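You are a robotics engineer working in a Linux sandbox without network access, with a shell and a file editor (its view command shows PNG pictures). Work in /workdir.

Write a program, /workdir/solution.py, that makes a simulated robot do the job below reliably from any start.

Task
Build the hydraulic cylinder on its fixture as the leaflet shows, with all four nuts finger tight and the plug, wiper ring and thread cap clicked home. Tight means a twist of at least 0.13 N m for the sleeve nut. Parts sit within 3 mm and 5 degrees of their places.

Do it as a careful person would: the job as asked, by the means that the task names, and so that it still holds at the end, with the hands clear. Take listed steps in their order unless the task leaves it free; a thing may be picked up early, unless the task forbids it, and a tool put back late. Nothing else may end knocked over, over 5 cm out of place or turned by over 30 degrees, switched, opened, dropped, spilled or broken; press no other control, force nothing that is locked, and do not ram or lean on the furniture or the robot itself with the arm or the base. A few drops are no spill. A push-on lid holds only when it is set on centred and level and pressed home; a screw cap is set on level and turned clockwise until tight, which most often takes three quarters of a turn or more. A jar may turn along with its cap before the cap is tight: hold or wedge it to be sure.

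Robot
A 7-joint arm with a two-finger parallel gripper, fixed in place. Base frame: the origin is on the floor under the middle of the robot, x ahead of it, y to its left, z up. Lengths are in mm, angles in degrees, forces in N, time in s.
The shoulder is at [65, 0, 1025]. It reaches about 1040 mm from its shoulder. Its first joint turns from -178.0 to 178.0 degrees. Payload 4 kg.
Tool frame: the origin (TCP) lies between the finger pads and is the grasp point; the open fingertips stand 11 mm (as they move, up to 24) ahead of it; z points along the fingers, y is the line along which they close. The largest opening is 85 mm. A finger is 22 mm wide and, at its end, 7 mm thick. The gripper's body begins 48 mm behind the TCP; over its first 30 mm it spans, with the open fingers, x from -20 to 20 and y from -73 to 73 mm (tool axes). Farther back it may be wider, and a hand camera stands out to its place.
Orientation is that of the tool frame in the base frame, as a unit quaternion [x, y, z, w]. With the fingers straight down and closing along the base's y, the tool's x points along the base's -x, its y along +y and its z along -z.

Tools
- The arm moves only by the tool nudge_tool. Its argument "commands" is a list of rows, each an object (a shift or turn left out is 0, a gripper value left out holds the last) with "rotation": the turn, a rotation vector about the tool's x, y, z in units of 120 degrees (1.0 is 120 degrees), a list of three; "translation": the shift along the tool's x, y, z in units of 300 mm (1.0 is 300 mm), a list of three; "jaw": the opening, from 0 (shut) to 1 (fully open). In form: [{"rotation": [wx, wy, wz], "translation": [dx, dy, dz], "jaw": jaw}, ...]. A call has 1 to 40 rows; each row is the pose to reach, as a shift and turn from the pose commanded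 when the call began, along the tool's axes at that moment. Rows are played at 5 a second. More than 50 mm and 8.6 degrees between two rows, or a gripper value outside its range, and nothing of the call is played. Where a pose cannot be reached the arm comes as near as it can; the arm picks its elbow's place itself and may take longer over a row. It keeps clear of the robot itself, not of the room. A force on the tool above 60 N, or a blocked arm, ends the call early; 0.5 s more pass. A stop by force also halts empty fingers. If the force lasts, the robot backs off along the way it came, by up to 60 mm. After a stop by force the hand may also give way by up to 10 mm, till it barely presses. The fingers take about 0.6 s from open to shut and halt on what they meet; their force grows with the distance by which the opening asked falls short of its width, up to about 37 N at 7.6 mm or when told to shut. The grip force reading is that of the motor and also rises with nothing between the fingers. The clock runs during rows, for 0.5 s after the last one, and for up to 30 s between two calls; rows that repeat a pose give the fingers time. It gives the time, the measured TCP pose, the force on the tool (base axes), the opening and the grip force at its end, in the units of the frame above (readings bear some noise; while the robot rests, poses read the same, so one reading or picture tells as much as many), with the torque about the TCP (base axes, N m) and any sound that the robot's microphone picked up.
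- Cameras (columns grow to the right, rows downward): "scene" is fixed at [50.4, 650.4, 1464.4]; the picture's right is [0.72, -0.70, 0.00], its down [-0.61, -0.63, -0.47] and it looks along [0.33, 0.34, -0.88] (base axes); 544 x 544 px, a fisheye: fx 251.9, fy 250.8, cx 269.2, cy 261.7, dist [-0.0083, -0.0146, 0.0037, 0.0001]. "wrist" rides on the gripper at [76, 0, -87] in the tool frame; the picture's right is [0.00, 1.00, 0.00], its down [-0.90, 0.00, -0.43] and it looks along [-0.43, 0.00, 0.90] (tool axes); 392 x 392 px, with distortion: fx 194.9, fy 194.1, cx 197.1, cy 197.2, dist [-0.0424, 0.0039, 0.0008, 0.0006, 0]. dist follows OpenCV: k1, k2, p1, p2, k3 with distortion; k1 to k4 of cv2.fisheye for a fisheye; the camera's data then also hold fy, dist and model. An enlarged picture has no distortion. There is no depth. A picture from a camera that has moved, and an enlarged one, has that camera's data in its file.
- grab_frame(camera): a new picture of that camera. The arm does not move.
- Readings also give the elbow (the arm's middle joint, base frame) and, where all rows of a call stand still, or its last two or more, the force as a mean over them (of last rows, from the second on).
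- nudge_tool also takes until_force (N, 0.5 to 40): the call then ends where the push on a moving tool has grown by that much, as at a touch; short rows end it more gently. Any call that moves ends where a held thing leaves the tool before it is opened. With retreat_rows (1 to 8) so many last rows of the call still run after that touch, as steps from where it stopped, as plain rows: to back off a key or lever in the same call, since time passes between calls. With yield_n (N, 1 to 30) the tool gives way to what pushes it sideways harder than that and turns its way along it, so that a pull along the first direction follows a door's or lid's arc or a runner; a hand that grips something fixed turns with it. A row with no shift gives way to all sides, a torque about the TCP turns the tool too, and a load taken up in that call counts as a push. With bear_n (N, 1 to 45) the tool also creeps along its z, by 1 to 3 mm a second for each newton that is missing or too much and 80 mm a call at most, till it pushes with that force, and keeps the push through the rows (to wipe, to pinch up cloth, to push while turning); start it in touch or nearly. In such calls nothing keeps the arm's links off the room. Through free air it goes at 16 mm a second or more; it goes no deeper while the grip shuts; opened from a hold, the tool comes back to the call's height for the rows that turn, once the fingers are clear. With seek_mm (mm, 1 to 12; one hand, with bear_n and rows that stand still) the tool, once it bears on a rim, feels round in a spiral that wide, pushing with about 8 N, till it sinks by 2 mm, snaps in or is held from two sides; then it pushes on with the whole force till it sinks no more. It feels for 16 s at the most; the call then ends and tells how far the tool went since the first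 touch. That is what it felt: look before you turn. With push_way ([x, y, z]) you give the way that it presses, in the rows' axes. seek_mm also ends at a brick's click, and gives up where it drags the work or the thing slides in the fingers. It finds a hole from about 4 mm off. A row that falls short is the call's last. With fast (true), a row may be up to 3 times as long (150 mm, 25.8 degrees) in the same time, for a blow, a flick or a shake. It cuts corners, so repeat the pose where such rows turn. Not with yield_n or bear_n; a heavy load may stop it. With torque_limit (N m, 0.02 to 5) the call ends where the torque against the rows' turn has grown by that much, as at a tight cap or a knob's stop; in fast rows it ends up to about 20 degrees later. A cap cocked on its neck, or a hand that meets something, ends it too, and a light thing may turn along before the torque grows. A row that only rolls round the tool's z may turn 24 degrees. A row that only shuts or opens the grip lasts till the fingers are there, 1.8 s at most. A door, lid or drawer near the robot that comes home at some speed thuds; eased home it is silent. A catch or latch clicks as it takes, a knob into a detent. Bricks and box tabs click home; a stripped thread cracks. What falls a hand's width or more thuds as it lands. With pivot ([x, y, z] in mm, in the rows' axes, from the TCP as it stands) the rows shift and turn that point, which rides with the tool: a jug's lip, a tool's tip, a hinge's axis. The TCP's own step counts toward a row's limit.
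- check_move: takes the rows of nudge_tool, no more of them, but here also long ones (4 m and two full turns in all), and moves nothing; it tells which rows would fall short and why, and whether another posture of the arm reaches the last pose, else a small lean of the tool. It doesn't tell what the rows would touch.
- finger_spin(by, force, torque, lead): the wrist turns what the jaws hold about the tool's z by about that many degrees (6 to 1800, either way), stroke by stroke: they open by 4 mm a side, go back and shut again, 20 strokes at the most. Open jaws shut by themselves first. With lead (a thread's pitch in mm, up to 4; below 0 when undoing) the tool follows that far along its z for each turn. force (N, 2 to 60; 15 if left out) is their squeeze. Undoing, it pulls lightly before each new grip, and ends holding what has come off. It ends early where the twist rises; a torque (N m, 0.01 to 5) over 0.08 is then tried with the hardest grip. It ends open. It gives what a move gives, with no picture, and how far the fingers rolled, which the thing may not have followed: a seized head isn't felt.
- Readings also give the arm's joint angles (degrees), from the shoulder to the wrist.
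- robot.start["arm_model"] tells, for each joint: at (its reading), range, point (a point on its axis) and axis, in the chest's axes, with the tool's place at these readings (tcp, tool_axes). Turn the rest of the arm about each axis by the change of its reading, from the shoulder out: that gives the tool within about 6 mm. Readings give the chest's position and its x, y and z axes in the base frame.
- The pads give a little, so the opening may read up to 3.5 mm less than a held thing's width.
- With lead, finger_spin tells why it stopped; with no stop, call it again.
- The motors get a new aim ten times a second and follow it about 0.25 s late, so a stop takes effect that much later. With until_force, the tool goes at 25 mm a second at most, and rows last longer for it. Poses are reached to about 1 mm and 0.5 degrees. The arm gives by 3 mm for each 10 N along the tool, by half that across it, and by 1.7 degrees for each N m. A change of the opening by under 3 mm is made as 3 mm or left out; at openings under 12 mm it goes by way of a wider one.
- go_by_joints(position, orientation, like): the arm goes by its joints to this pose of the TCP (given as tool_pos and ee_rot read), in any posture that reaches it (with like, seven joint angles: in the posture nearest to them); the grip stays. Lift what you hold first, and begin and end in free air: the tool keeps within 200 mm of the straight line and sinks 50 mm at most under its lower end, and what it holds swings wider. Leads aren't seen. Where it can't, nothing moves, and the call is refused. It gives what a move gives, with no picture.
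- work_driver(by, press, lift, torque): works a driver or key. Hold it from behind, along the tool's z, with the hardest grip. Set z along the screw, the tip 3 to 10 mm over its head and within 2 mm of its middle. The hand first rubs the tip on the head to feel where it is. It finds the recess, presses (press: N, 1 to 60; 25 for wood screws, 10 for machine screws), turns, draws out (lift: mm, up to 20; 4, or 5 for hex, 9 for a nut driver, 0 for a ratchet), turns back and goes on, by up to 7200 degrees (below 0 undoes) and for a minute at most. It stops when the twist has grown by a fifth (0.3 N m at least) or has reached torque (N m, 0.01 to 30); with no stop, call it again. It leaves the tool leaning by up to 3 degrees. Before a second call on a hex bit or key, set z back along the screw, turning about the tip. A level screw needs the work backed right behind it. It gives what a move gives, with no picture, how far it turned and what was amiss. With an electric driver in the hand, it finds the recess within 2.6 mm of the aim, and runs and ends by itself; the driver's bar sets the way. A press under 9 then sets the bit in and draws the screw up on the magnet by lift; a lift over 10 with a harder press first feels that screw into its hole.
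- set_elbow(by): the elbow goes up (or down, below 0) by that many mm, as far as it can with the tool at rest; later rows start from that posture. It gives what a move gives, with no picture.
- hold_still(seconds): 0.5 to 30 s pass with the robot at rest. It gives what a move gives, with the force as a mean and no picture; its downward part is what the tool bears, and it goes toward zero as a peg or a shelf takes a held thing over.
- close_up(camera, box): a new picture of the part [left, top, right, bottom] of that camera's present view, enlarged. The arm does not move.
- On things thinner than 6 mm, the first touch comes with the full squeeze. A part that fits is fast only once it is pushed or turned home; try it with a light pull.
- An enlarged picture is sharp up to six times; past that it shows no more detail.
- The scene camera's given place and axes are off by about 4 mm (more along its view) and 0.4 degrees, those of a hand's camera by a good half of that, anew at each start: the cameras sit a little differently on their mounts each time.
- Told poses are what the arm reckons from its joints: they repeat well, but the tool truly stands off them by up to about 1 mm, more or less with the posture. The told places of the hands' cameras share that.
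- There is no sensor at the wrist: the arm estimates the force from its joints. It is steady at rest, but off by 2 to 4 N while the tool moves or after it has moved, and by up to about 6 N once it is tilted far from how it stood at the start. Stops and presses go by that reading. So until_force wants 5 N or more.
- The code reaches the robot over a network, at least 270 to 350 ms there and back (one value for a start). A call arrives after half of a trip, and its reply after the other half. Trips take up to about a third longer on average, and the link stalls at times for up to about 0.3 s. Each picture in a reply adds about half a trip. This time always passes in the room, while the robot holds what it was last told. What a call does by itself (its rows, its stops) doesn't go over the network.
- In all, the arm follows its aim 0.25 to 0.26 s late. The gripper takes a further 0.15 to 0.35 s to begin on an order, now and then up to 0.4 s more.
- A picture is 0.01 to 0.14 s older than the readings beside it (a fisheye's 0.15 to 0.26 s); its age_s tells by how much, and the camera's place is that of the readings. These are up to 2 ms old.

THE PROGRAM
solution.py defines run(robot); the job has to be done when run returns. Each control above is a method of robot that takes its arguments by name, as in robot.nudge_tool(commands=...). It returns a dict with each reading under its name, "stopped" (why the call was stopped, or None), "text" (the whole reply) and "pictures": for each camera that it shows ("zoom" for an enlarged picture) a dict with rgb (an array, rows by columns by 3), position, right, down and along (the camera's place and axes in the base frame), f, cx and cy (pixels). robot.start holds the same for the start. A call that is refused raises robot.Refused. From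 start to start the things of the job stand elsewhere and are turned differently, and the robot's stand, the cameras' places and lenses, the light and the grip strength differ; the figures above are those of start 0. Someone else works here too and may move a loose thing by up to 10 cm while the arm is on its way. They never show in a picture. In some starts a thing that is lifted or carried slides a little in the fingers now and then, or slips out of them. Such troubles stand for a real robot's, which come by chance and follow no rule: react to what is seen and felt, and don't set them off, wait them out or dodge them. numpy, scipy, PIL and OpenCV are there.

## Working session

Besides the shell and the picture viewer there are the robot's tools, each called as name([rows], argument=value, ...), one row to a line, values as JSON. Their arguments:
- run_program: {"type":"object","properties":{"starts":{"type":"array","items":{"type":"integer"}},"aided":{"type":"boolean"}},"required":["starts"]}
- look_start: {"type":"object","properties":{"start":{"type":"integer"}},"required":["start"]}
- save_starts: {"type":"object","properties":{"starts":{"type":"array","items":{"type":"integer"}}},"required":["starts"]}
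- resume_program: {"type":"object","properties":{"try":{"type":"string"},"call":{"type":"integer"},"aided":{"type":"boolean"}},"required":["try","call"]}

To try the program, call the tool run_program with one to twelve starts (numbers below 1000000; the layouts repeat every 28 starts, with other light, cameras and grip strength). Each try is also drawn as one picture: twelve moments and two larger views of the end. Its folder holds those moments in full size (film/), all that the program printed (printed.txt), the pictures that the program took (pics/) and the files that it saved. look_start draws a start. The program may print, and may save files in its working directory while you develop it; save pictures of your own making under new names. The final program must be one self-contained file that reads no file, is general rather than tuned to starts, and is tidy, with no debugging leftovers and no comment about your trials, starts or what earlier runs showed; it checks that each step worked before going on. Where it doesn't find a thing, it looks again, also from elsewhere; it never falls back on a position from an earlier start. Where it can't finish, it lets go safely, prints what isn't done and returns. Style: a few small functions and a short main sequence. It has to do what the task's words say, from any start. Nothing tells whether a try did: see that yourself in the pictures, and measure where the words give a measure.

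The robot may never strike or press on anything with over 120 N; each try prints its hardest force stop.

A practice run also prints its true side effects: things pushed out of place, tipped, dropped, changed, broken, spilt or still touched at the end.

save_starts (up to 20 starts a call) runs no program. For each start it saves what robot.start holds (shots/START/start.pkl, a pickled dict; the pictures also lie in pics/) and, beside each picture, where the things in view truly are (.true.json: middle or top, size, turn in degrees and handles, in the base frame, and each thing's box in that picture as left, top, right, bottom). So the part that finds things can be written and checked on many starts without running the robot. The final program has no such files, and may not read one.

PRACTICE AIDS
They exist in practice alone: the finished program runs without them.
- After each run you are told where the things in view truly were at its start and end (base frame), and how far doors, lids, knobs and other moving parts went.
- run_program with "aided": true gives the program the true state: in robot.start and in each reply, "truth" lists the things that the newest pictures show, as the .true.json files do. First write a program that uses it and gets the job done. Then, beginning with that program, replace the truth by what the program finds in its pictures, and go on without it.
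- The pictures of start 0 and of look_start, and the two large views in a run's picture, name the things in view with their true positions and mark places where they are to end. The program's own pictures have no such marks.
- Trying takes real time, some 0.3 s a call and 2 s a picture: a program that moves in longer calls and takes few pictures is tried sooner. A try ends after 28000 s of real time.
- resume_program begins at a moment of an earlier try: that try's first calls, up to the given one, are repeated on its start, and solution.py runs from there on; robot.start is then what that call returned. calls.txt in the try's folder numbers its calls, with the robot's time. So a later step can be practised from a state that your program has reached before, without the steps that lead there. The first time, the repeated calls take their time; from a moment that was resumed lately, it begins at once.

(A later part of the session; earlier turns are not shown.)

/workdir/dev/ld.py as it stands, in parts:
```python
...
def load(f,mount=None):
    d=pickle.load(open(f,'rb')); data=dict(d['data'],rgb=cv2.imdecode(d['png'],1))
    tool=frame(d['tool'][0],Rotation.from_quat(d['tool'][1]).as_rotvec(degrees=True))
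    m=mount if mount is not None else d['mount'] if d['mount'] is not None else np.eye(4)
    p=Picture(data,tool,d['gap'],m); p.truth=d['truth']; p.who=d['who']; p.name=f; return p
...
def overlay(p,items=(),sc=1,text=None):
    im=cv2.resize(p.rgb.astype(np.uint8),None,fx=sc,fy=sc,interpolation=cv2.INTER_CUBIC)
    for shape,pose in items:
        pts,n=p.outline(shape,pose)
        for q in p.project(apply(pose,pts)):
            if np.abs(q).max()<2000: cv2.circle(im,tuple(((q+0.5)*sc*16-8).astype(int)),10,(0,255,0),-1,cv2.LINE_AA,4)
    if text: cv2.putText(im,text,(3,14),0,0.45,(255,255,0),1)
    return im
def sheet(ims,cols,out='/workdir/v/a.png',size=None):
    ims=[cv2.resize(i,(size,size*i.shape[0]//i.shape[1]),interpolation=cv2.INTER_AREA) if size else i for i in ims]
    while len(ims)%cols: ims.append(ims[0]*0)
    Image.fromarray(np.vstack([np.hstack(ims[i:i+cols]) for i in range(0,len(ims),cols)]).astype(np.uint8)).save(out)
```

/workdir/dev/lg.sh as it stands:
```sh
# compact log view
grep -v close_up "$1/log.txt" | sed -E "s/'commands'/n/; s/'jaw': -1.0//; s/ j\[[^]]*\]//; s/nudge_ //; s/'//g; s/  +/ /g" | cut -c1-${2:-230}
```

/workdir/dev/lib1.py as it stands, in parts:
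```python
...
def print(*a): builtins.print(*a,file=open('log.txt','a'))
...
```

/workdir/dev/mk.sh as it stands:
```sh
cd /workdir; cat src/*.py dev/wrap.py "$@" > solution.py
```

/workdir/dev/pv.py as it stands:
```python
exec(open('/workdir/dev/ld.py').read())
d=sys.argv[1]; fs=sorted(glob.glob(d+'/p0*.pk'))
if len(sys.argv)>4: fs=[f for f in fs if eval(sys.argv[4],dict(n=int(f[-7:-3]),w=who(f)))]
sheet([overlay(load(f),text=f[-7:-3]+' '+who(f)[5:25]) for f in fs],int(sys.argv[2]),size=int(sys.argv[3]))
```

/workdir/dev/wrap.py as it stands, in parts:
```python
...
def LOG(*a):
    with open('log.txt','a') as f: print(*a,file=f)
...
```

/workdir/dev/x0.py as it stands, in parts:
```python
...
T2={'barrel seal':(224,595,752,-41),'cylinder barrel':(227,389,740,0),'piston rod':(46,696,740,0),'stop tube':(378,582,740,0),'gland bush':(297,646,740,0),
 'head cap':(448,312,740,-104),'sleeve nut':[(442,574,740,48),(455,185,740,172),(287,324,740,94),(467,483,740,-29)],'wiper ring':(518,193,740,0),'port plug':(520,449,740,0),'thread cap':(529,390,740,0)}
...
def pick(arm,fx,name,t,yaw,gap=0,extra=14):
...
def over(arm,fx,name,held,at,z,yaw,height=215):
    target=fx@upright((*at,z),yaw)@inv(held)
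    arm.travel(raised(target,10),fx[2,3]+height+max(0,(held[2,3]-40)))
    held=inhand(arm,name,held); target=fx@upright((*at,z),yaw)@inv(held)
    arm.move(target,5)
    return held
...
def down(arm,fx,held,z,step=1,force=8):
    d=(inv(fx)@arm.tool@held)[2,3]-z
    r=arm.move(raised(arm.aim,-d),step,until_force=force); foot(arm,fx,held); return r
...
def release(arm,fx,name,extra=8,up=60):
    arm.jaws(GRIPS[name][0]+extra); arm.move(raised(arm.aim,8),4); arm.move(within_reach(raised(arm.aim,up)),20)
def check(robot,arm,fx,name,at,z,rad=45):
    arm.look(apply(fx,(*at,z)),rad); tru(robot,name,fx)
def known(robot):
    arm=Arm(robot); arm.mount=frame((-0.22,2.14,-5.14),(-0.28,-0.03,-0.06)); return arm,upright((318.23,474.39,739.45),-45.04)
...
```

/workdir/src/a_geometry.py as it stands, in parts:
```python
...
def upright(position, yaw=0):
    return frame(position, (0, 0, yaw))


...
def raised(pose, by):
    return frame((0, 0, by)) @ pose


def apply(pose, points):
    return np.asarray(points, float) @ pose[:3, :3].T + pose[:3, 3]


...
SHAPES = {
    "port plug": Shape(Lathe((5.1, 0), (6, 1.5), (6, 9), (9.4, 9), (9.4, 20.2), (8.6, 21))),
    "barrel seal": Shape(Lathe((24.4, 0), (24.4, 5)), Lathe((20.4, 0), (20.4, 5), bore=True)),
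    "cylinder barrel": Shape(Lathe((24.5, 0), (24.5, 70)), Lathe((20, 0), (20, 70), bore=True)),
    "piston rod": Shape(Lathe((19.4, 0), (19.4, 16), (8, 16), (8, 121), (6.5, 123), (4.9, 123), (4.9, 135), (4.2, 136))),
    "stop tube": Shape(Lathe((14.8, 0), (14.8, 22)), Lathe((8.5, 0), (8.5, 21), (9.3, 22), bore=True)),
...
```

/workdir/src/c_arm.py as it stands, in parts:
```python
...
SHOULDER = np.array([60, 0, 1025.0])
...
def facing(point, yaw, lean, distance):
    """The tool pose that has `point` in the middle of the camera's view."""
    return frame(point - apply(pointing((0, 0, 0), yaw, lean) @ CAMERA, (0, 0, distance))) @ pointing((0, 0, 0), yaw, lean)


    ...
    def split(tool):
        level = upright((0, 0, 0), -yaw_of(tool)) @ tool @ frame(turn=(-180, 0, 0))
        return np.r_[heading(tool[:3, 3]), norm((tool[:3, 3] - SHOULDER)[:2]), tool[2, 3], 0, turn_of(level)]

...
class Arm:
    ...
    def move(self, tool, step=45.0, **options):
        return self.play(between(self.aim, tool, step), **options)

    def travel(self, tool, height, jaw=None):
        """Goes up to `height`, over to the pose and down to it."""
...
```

View /workdir/v/leaf.png

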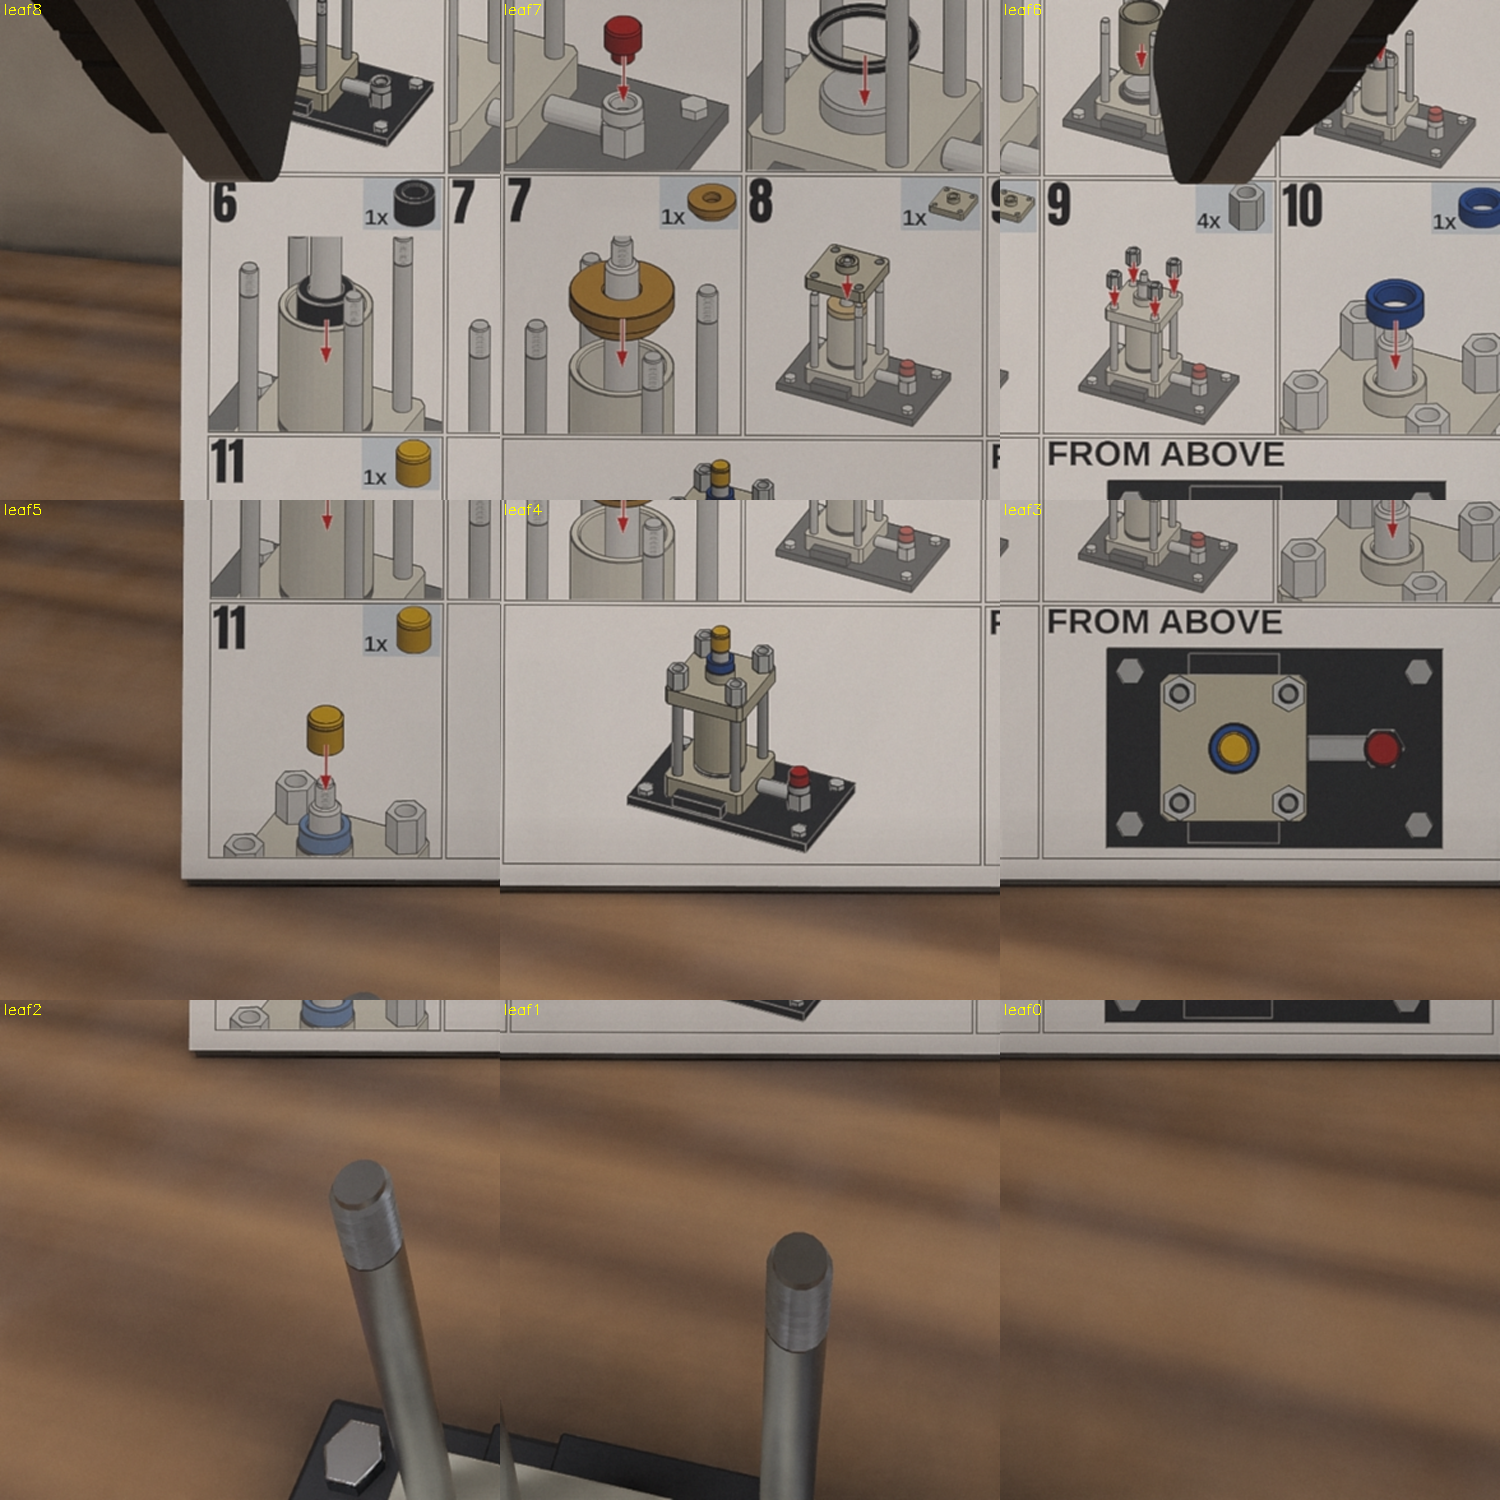

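```bash
cd /workdir; cat > dev/e15.py <<'E'
N0=241
def ramp(arm,fx,held,top=44):
    for i in range(30):
        arm.move(raised(arm.aim,-1.5)); p=inv(fx)@arm.tool@held
        LOG('   tip',p[2,3].round(1),arm.reply['wrist_force'][2],arm.gap,arm.reply.get('heard',''))
        if arm.reply['wrist_force'][2]>top: break
    return i
def _run(robot):
    arm,fx=known(robot)
    arm.move(raised(arm.aim,70),10)
    n='wiper ring'
    held=pick(arm,fx,n,T2[n],45)
    held=over(arm,fx,n,held,(0,0),186,90,250); check(robot,arm,fx,n,(0,0),180,35)
    if down(arm,fx,held,158,1): down(arm,fx,held,140,1)
    check(robot,arm,fx,n,(0,0),150,30)
    ramp(arm,fx,held); check(robot,arm,fx,n,(0,0),150,30)
    arm.move(raised(arm.aim,12)); arm.move(raised(arm.aim,3))
    release(arm,fx,n,up=60); check(robot,arm,fx,n,(0,0),150,40)
    n='thread cap'
    held=pick(arm,fx,n,T2[n],45)
    held=over(arm,fx,n,held,(0,0),186,90,250); check(robot,arm,fx,n,(0,0),180,35)
    down(arm,fx,held,160,1)
    check(robot,arm,fx,n,(0,0),175,30)
    ramp(arm,fx,held); check(robot,arm,fx,n,(0,0),175,30)
    arm.move(raised(arm.aim,12)); arm.move(raised(arm.aim,3))
    release(arm,fx,n,up=40); check(robot,arm,fx,n,(0,0),160,40)
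    arm.travel(facing(apply(fx,(0,0,150)),190,-35,190),980); check(robot,arm,fx,n,(0,0),150,50)
E
sh dev/mk.sh dev/x0.py dev/e15.py
```

```text
(no output)
```

resume_program(try="018_start2", call=241, aided=true)

```text
start 2: the program crashed; ended at 552 s after 4 calls; force stops 0; side effects: none; picture: runs/019_start2/film.png
truly, at the start (base frame, mm): barrel seal middle [224.0, 595.0, 754.0], turned -41.0 degrees; cylinder barrel middle [227.0, 389.0, 775.0], turned -119.0 degrees; piston rod middle [46.0, 696.0, 808.0], turned -25.0 degrees; stop tube middle [378.0, 582.0, 751.0], turned 92.0 degrees; gland bush middle [297.0, 646.0, 749.0], turned -123.0 degrees; head cap middle [448.0, 312.0, 754.0], turned -104.0 degrees; sleeve nut middle [442.0, 574.0, 750.0], turned 48.0 degrees; sleeve nut middle [455.0, 185.0, 750.0], turned 172.0 degrees; sleeve nut middle [287.0, 324.0, 750.0], turned 94.0 degrees; sleeve nut middle [467.0, 483.0, 750.0], turned -29.0 degrees; wiper ring middle [518.0, 193.0, 745.0], turned 52.0 degrees; port plug middle [520.0, 449.0, 750.0], turned -17.0 degrees; thread cap middle [529.0, 390.0, 749.0], turned -17.0 degrees; seal rest middle [224.0, 595.0, 746.0], turned -41.0 degrees
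truly, at the end (base frame, mm): barrel seal middle [318.0, 474.0, 774.0], turned -47.0 degrees; cylinder barrel middle [319.0, 474.0, 812.0], turned -120.0 degrees; piston rod middle [319.0, 474.0, 852.0], turned -59.0 degrees; head cap middle [319.0, 475.0, 871.0], turned -135.0 degrees; sleeve nut middle [361.0, 474.0, 881.0], turned 14.0 degrees; sleeve nut middle [455.0, 185.0, 750.0], turned 172.0 degrees; sleeve nut middle [467.0, 483.0, 750.0], turned -29.0 degrees; wiper ring middle [518.0, 193.0, 745.0], turned 52.0 degrees; port plug middle [520.0, 449.0, 750.0], turned -17.0 degrees; thread cap middle [529.0, 390.0, 749.0], turned -17.0 degrees; seal rest middle [224.0, 597.0, 746.0], turned -41.0 degrees; cylinder leaflet middle [513.0, 688.0, 873.0], turned -43.0 degrees
Traceback (most recent call last):
  File "solution.py", line 612, in run
    def run(robot): _run(Spy(robot))
                    ~~~~^^^^^^^^^^^^
  File "solution.py", line 624, in _run
    held=pick(arm,fx,n,T2[n],45)
  File "solution.py", line 583, in pick
    arm.travel(hover,fx[2,3]+215,min(w+extra,85))
    ~~~~~~~~~~^^^^^^^^^^^^^^^^^^^^^^^^^^^^^^^^^^^
  File "solution.py", line 428, in travel
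    if not (self.play(rise + swing(up, over) + [over], jaw) and (over[2, 3] < tool[2, 3] + 1 or self.move(tool))):
            ~~~~~~~~~^^^^^^^^^^^^^^^^^^^^^^^^^^^^^^^^^^^^^^
  File "solution.py", line 416, in play
    if self.note(self.robot.nudge_tool(commands=rows, **options), poses[len(rows) - 1])["stopped"]:
                 ~~~~~~~~~~~~~~~~~~~~~^^^^^^^^^^^^^^^^^^^^^^^^^^
  File "solution.py", line 546, in call
    try: o=getattr(s._r,name)(**k)
           ~~~~~~~~~~~~~~~~~~^^^^^
Refused: row 1 steps farther than a row can; nothing moved
```

```bash
cd /workdir; R=runs/019_start2; grep -e ' tip' $R/log.txt | tr -s ' \n' ' '; echo; grep heard $R/log.txt | cut -c1-20;  sh dev/lg.sh $R 200 | grep -v -e 'travel<' -e 'move<pick' -e 'move<rel' -e 'move<over' -e '<ramp' -e ' tip'; python3 dev/pv.py $R 6 240
```

```text
243 550.1 move {n: 8, d: [-0.4, -0.7, -70.0], } p[277.6, 654.0, 958.6] yaw-113.0 z[0.7 0. ] F[-0.7, 0.4, -1.9] T[-0.04, -0.15, -0.21] g0.0/28.1 [out of reach, approached as far as the arm can: row 8 (Traceback (most recent call last):
  File "/workdir/dev/pv.py", line 4, in <module>
    sheet([overlay(load(f),text=f[-7:-3]+' '+who(f)[5:25]) for f in fs],int(sys.argv[2]),size=int(sys.argv[3]))
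    ~~~~~^^^^^^^^^^^^^^^^^^^^^^^^^^^^^^^^^^^^^^^^^^^^^^^^^^^^^^^^^^^^^^^^^^^^^^^^^^^^^^^^^^^^^^^^^^^^^^^^^^^^^^
  File "<string>", line 21, in sheet
    return _nx.concatenate(arrs, 0, dtype=dtype, casting=casting)
           ~~~~~~~~~~~~~~~^^^^^^^^^^^^^^^^^^^^^^^^^^^^^^^^^^^^^^^
ValueError: need at least one array to concatenate
```

View /workdir/v/a.png

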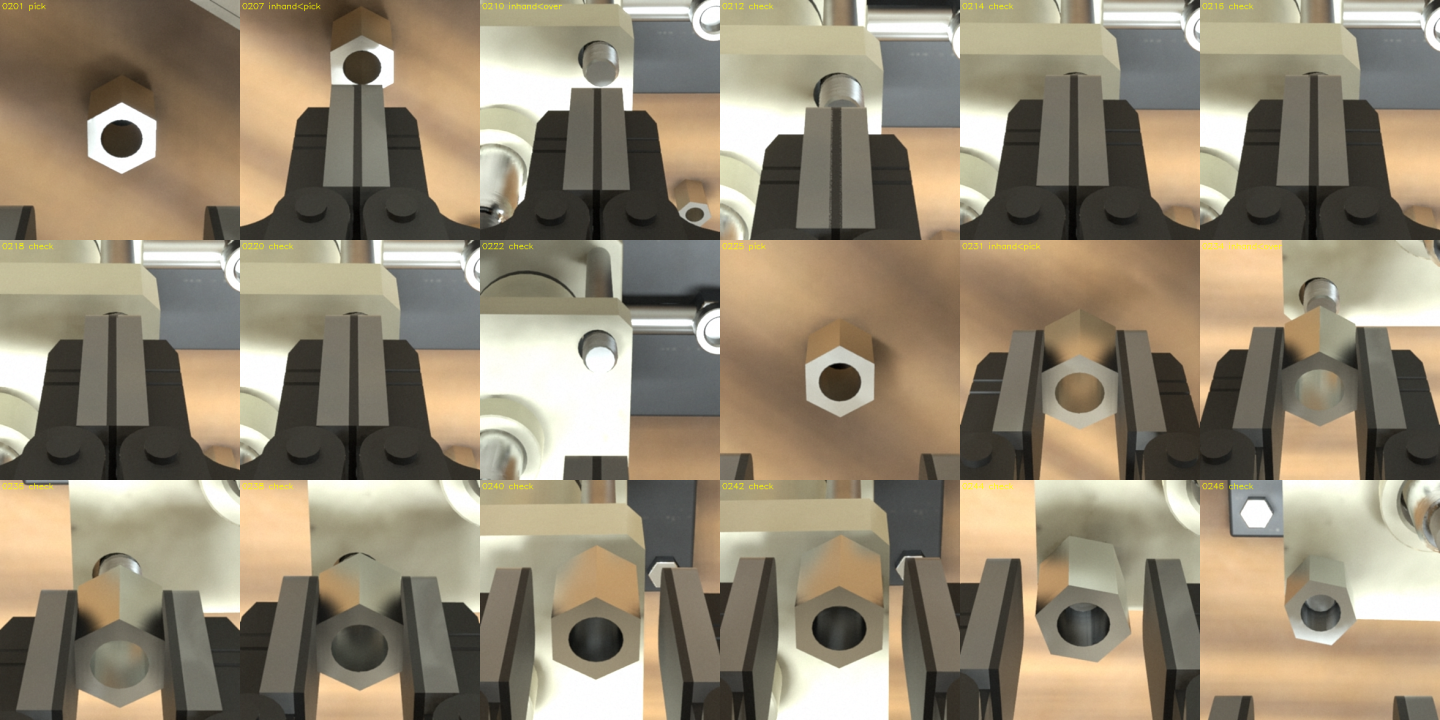

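```bash
cd /workdir; sed -i 's/^N0=241/N0=197/; /^    arm.move(raised(arm.aim,70),10)/d' dev/e15.py; sh dev/mk.sh dev/x0.py dev/e15.py
```

```text
(no output)
```

resume_program(try="017_start2", call=197, aided=true)

```text
start 2: the program ran to its end; ended at 458 s after 100 calls; force stops 0; side effects: none; picture: runs/020_start2/film.png
truly, at the start (base frame, mm): barrel seal middle [224.0, 595.0, 754.0], turned -41.0 degrees; cylinder barrel middle [227.0, 389.0, 775.0], turned -119.0 degrees; piston rod middle [46.0, 696.0, 808.0], turned -25.0 degrees; stop tube middle [378.0, 582.0, 751.0], turned 92.0 degrees; gland bush middle [297.0, 646.0, 749.0], turned -123.0 degrees; head cap middle [448.0, 312.0, 754.0], turned -104.0 degrees; sleeve nut middle [442.0, 574.0, 750.0], turned 48.0 degrees; sleeve nut middle [455.0, 185.0, 750.0], turned 172.0 degrees; sleeve nut middle [287.0, 324.0, 750.0], turned 94.0 degrees; sleeve nut middle [467.0, 483.0, 750.0], turned -29.0 degrees; wiper ring middle [518.0, 193.0, 745.0], turned 52.0 degrees; port plug middle [520.0, 449.0, 750.0], turned -17.0 degrees; thread cap middle [529.0, 390.0, 749.0], turned -17.0 degrees; seal rest middle [224.0, 595.0, 746.0], turned -41.0 degrees
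truly, at the end (base frame, mm): barrel seal middle [318.0, 474.0, 774.0], turned -47.0 degrees; cylinder barrel middle [319.0, 474.0, 812.0], turned -120.0 degrees; piston rod middle [319.0, 474.0, 852.0], turned -60.0 degrees; head cap middle [319.0, 474.0, 870.0], turned -135.0 degrees; sleeve nut middle [442.0, 574.0, 750.0], turned 48.0 degrees; sleeve nut middle [455.0, 185.0, 750.0], turned 172.0 degrees; sleeve nut middle [287.0, 324.0, 750.0], turned 94.0 degrees; sleeve nut middle [467.0, 483.0, 750.0], turned -29.0 degrees; wiper ring middle [319.0, 474.0, 889.0], turned 56.0 degrees; port plug middle [520.0, 449.0, 750.0], turned -17.0 degrees; thread cap middle [319.0, 474.0, 916.0], turned -19.0 degrees; seal rest middle [224.0, 597.0, 746.0], turned -41.0 degrees; cylinder leaflet middle [513.0, 688.0, 873.0], turned -43.0 degrees
```

```bash
cd /workdir; R=runs/020_start2; grep -e ' tip' $R/log.txt | tr -s ' \n' ' '; echo; grep heard $R/log.txt | cut -c1-20;  sh dev/lg.sh $R 200 | grep -v -e 'travel<' -e 'move<pick' -e 'move<rel' -e 'move<over' -e '<ramp' -e ' tip'; python3 dev/pv.py $R 6 240
```

```text
 tip 144.0 6.5 25.6 tip 143.9 9.9 25.6 tip 143.8 11.4 25.6 tip 143.7 14.5 25.6 tip 143.6 16.5 25.6 tip 143.5 19.6 25.6 tip 142.5 18.8 25.6 snap tip 142.5 20.0 25.6 tip 142.5 23.1 25.6 tip 142.1 23.9 25.6 tip 141.4 25.7 25.6 tip 141.4 28.2 25.6 tip 141.4 31.4 25.6 tip 141.4 32.9 25.6 tip 141.4 36.1 25.6 tip 141.4 37.7 25.6 tip 141.4 40.9 25.6 tip 141.4 42.4 25.6 tip 141.4 45.6 25.6 tip 176.5 2.1 18.0 tip 172.7 -0.3 18.0 tip 172.6 0.7 18.0 tip 171.3 1.1 18.0 tip 169.1 0.5 18.0 tip 167.7 1.4 18.0 tip 166.5 0.9 18.0 tip 165.2 1.3 18.0 tip 165.1 3.6 18.0 tip 165.1 5.1 18.0 tip 165.0 8.3 18.0 tip 165.0 9.4 18.0 tip 164.9 13.0 18.0 tip 164.9 14.6 18.0 tip 164.1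 17.8 18.0 snap tip 164.1 18.0 18.0 tip 164.0 21.2 18.0 tip 164.0 22.6 18.0 tip 164.0 26.2 18.0 tip 164.0 27.4 18.0 tip 163.2 29.1 18.0 tip 162.0 29.4 18.0 tip 160.3 28.9 18.0 tip 159.1 27.7 18.0 tip 158.0 29.0 18.0 tip 156.0 28.2 18.0 tip 154.8 29.6 18.0 tip 154.2 29.8 17.6 tip 152.2 28.0 17.6 tip 150.4 29.4 17.6 
222 365.2 nudge_ mov
272 426.7 nudge_ mov
 found 0.74 [0.33, -0.04, 0.19] [-0.0, 0.0, -0.0]
204 334.9 jaws<pick {n: 3, d: [0.0, 0.0, 0.0], jaw: 0.0} p[518.5, 193.8, 765.3] yaw44.8 z[0.1 0.3] F[-0.7, 2.2, -0.4] T[-0.28, -0.14, 0.12] g25.6/37.0 [mean force: [-0.76, 1.92, -0.47]]
 inhand 0.72 [-1.01, 0.89, -1.06] [-0.01, 2.62, 0.01]
 inhand 0.70 [-0.3, -0.41, -0.28] [0.04, 0.1, 0.01]
 TRUTH wiper ring [0.1, 1.0, 192.5] yaw 98 tilt 3 [926.0, 938.0]
213 352.5 move<down {n: 28, until_force: 8, d: [-1.5, 0.0, 27.5], } p[318.1, 474.5, 924.7] yaw44.6 z[2.3 2. ] F[-0.7, -0.2, 0.1] T[0.08, -0.09, 0.06] g25.6/37.0 
 foot [-0.06, -0.76, 158.19] [-0.17, -0.21, 89.84]
214 357.2 move<down {n: 19, until_force: 8, d: [-1.0, 0.0, 18.2], } p[318.4, 474.7, 910.6] yaw44.6 z[2.3 2. ] F[-0.4, -0.5, 4.9] T[-0.3, 0.05, 0.16] g25.6/36.7 
 foot [0.01, -0.4, 144.09] [-0.17, -0.21, 89.84]
 TRUTH wiper ring [0.1, 1.0, 150.5] yaw 98 tilt 3 [885.0, 896.0]
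 TRUTH wiper ring [0.1, 1.0, 149.5] yaw 101 tilt 0 [884.0, 894.0]
236 379.4 move {n: 1, d: [0.8, -0.0, -12.0], } p[318.6, 475.0, 907.9] yaw44.6 z[2.7 2.6] F[-5.0, -8.3, 26.5] T[-0.19, -0.08, 0.13] g25.6/37.1 
237 380.4 move {n: 1, d: [0.2, 0.0, -3.0], } p[318.6, 475.0, 907.9] yaw44.6 z[2.6 2.5] F[-4.3, -6.9, 21.9] T[-0.16, -0.09, 0.14] g25.6/36.7 
238 383.1 jaws<release {n: 3, d: [0.0, 0.0, 0.0], jaw: 34.0} p[318.6, 475.0, 907.9] yaw44.6 z[2.4 2.5] F[-0.4, 0.4, -2.5] T[-0.11, -0.11, 0.14] g34.4/0.0 [mean force: [-0.39, 0.45, -2.42]]
 TRUTH wiper ring [0.1, 1.0, 149.5] yaw 101 tilt 0 [884.0, 894.0]
 found 0.51 [0.05, -0.03, -0.43] [0.0, 0.0, 0.0]
247 395.8 jaws<pick {n: 3, d: [0.0, -0.0, 0.0], jaw: 0.0} p[528.8, 389.2, 768.9] yaw44.8 z[-0.1 -0. ] F[-0.3, 0.0, 0.0] T[-0.14, -0.18, 0.12] g18.0/36.5 [mean force: [-0.4, 0.07, -0.02]]
 inhand 0.77 [-1.54, -0.4, -2.14] [0.14, -0.81, 0.02]
 inhand 0.73 [-0.18, -0.09, 0.16] [0.01, -0.12, -0.0]
 TRUTH thread cap [-0.6, 1.7, 198.5] yaw 28 tilt 1 [928.0, 948.0]
256 410.5 move<down {n: 27, until_force: 8, d: [0.5, -0.0, 26.0], } p[318.5, 475.2, 947.8] yaw44.8 z[-0.7 -0.7] F[-0.1, -1.4, -0.7] T[0.11, -0.1, 0.02] g18.0/37.1 stopped in row 16: the force on the t
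 foot [-0.26, -0.72, 176.5] [0.16, 0.07, 90.1]
 TRUTH thread cap [-0.6, 1.7, 189.5] yaw 28 tilt 1 [919.0, 938.0]
 TRUTH thread cap [0.1, 1.0, 176.5] yaw 26 tilt 0 [906.0, 925.0]
289 443.9 move {n: 1, d: [-0.1, -0.0, -12.0], } p[319.9, 476.3, 921.6] yaw44.8 z[-0.3 -0.4] F[-0.1, -0.6, 9.6] T[-0.01, -0.2, 0.09] g17.6/36.7 
290 444.9 move {n: 1, d: [-0.0, 0.0, -3.0], } p[319.8, 476.1, 921.5] yaw44.8 z[-0.3 -0.4] F[0.6, 0.9, 4.9] T[0.05, -0.25, 0.08] g17.6/37.2 
291 447.2 jaws<release {n: 3, d: [0.0, -0.0, 0.0], jaw: 26.0} p[319.9, 476.2, 921.5] yaw44.8 z[-0.3 -0.2] F[0.0, 0.3, -1.2] T[-0.15, -0.04, 0.06] g26.5/0.0 [mean force: [-0.03, 0.3, -1.14]]
 TRUTH thread cap [0.8, 0.3, 176.5] yaw 26 tilt 0 [906.0, 925.0]
295 455.8 travel {n: 22, d: [-44.8, -30.0, -13.7], } p[266.1, 465.2, 980.5] yaw-169.4 z[32.3 5.3] F[-2.3, -0.8, 3.6] T[0.13, 0.04, -0.06] g26.5/0.1 
296 456.8 move<travel {n: 1, d: [14.2, 0.1, 20.2], } p[265.8, 465.0, 955.0] yaw-170.1 z[32.3 5.6] F[-1.1, 0.0, 1.4] T[0.02, -0.04, 0.04] g26.5/0.1 
 TRUTH thread cap [0.8, 0.3, 176.5] yaw 26 tilt 0 [906.0, 925.0]
```

View /workdir/v/a.png

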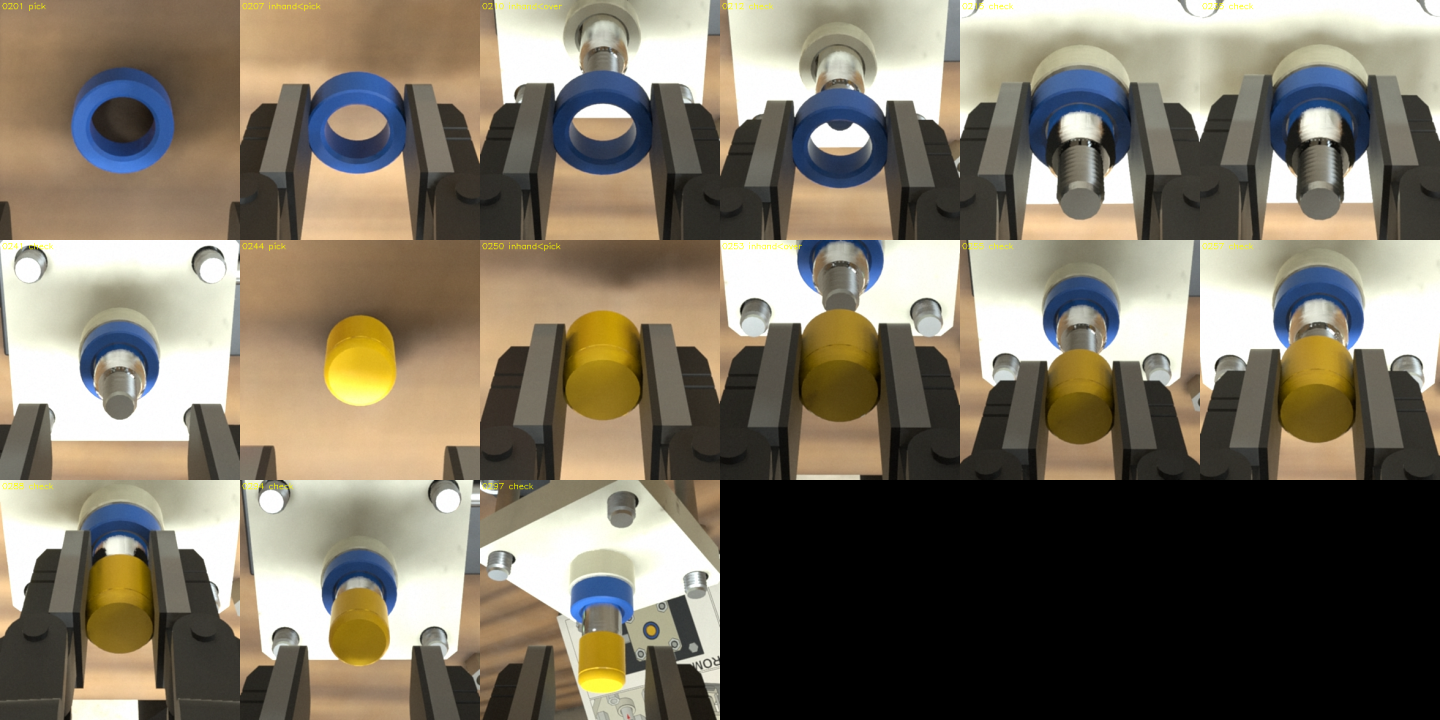

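```bash
cd /workdir; python3 - <<'E'
exec(open('dev/ld.py').read())
import json
FX={2:(318,474,-45),3:(425,439,-45),14:(423,508,-45),22:(495,438,-45),27:(610,210,-90),8:(561,260,-90),0:(498,440,-45),1:(498,440,-45),11:(463,405,-45),19:(355,442,-45),24:(511,311,-90)}
for s,(x,y,w) in FX.items():
    T=json.load(open(f'shots/{s}/pics/000_scene.true.json'))['things']; fx=upright((x,y,740),w)
    print(s,'robot',apply(inv(fx),SHOULDER)[:2].round(),' '.join('%s(%d,%d)'%(t['name'].split()[-1][:4],*apply(inv(fx),t['centre'])[:2]) for t in T if t['name']!='seal rest'))
for f in sorted(glob.glob('runs/011_start*/p0002.pk')):
    p=load(f); print([t for t in p.truth if t['name'] not in SHAPES and t['name']!='seal rest'])
sheet([overlay(load(f)) for f in sorted(glob.glob('runs/011_start*/p0002.pk'))],3)
E
```

```text
2 robot [ 153. -518.] seal(-152,19) barr(-4,-124) rod(-349,-35) tube(-33,118) bush(-136,106) cap(206,-22) nut(16,158) nut(301,-107) nut(84,-127) nut(98,111) ring(340,-57) plug(160,125) cap(208,89)
3 robot [  52. -569.] seal(-54,-133) barr(-403,-19) rod(-257,-166) tube(-389,98) bush(-220,115) cap(-67,129) nut(157,-130) nut(275,104) nut(110,148) nut(321,34) ring(45,137) plug(224,181) cap(62,-111)
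14 robot [ 103. -616.] seal(-42,-130) barr(-321,-47) rod(-191,75) tube(-350,127) bush(-108,155) cap(446,-41) nut(329,-164) nut(304,-38) nut(184,20) nut(198,-129) ring(44,81) plug(270,89) cap(57,-114)
22 robot [   2. -617.] seal(-180,-149) barr(-130,53) rod(25,131) tube(-74,-101) bush(-286,99) cap(432,90) nut(135,84) nut(62,-84) ring(217,18) plug(101,-111) cap(148,-8)
27 robot [ 210. -550.] seal(-230,-22) barr(-156,114) rod(-337,-83) tube(-160,29) bush(-320,14) cap(255,34) nut(41,-112) nut(363,117) nut(167,-25) nut(44,108) ring(311,171) plug(209,-49) cap(158,-116)
8 robot [ 260. -501.] seal(-129,-153) barr(170,76) rod(-321,-69) tube(-20,127) bush(-152,137) cap(273,175) nut(-22,-141) nut(6,76) nut(337,48) nut(262,-95) ring(127,-104) plug(121,12) cap(180,-133)
0 robot [   1. -621.] seal(-171,-65) barr(-289,54) rod(-337,-87) tube(-246,-97) bush(-314,136) cap(208,-67) nut(24,-94) nut(117,-104) nut(298,12) nut(-22,-192) ring(-106,-10) plug(266,70) cap(141,-193)
1 robot [   1. -621.] seal(-101,-176) barr(-268,-14) rod(-377,-72) tube(65,-188) bush(-116,98) cap(22,145) nut(276,9) nut(341,95) nut(238,-119) ring(226,136) plug(156,-1) cap(221,-64)
11 robot [   1. -571.] seal(-152,-161) barr(188,2) rod(-87,138) tube(-40,-176) bush(-217,0) cap(33,123) nut(327,-120) nut(340,-39) nut(128,138) nut(282,-40) plug(203,-82) cap(164,58)
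19 robot [ 104. -521.] seal(-106,-60) barr(98,-132) rod(-137,133) tube(-265,-26) bush(-50,-186) cap(182,82) nut(-94,66) nut(388,-33) nut(16,-168) nut(301,-93) ring(164,-31) plug(239,-46) cap(274,53)
24 robot [ 311. -451.] seal(-153,-84) barr(-156,31) rod(-265,22) tube(9,-180) bush(-112,201) cap(98,-138) nut(291,202) nut(308,-111) nut(179,-13) nut(74,104) ring(242,-29) plug(325,33) cap(326,-55)
[]
[]
[]
[]
[]
[]
```

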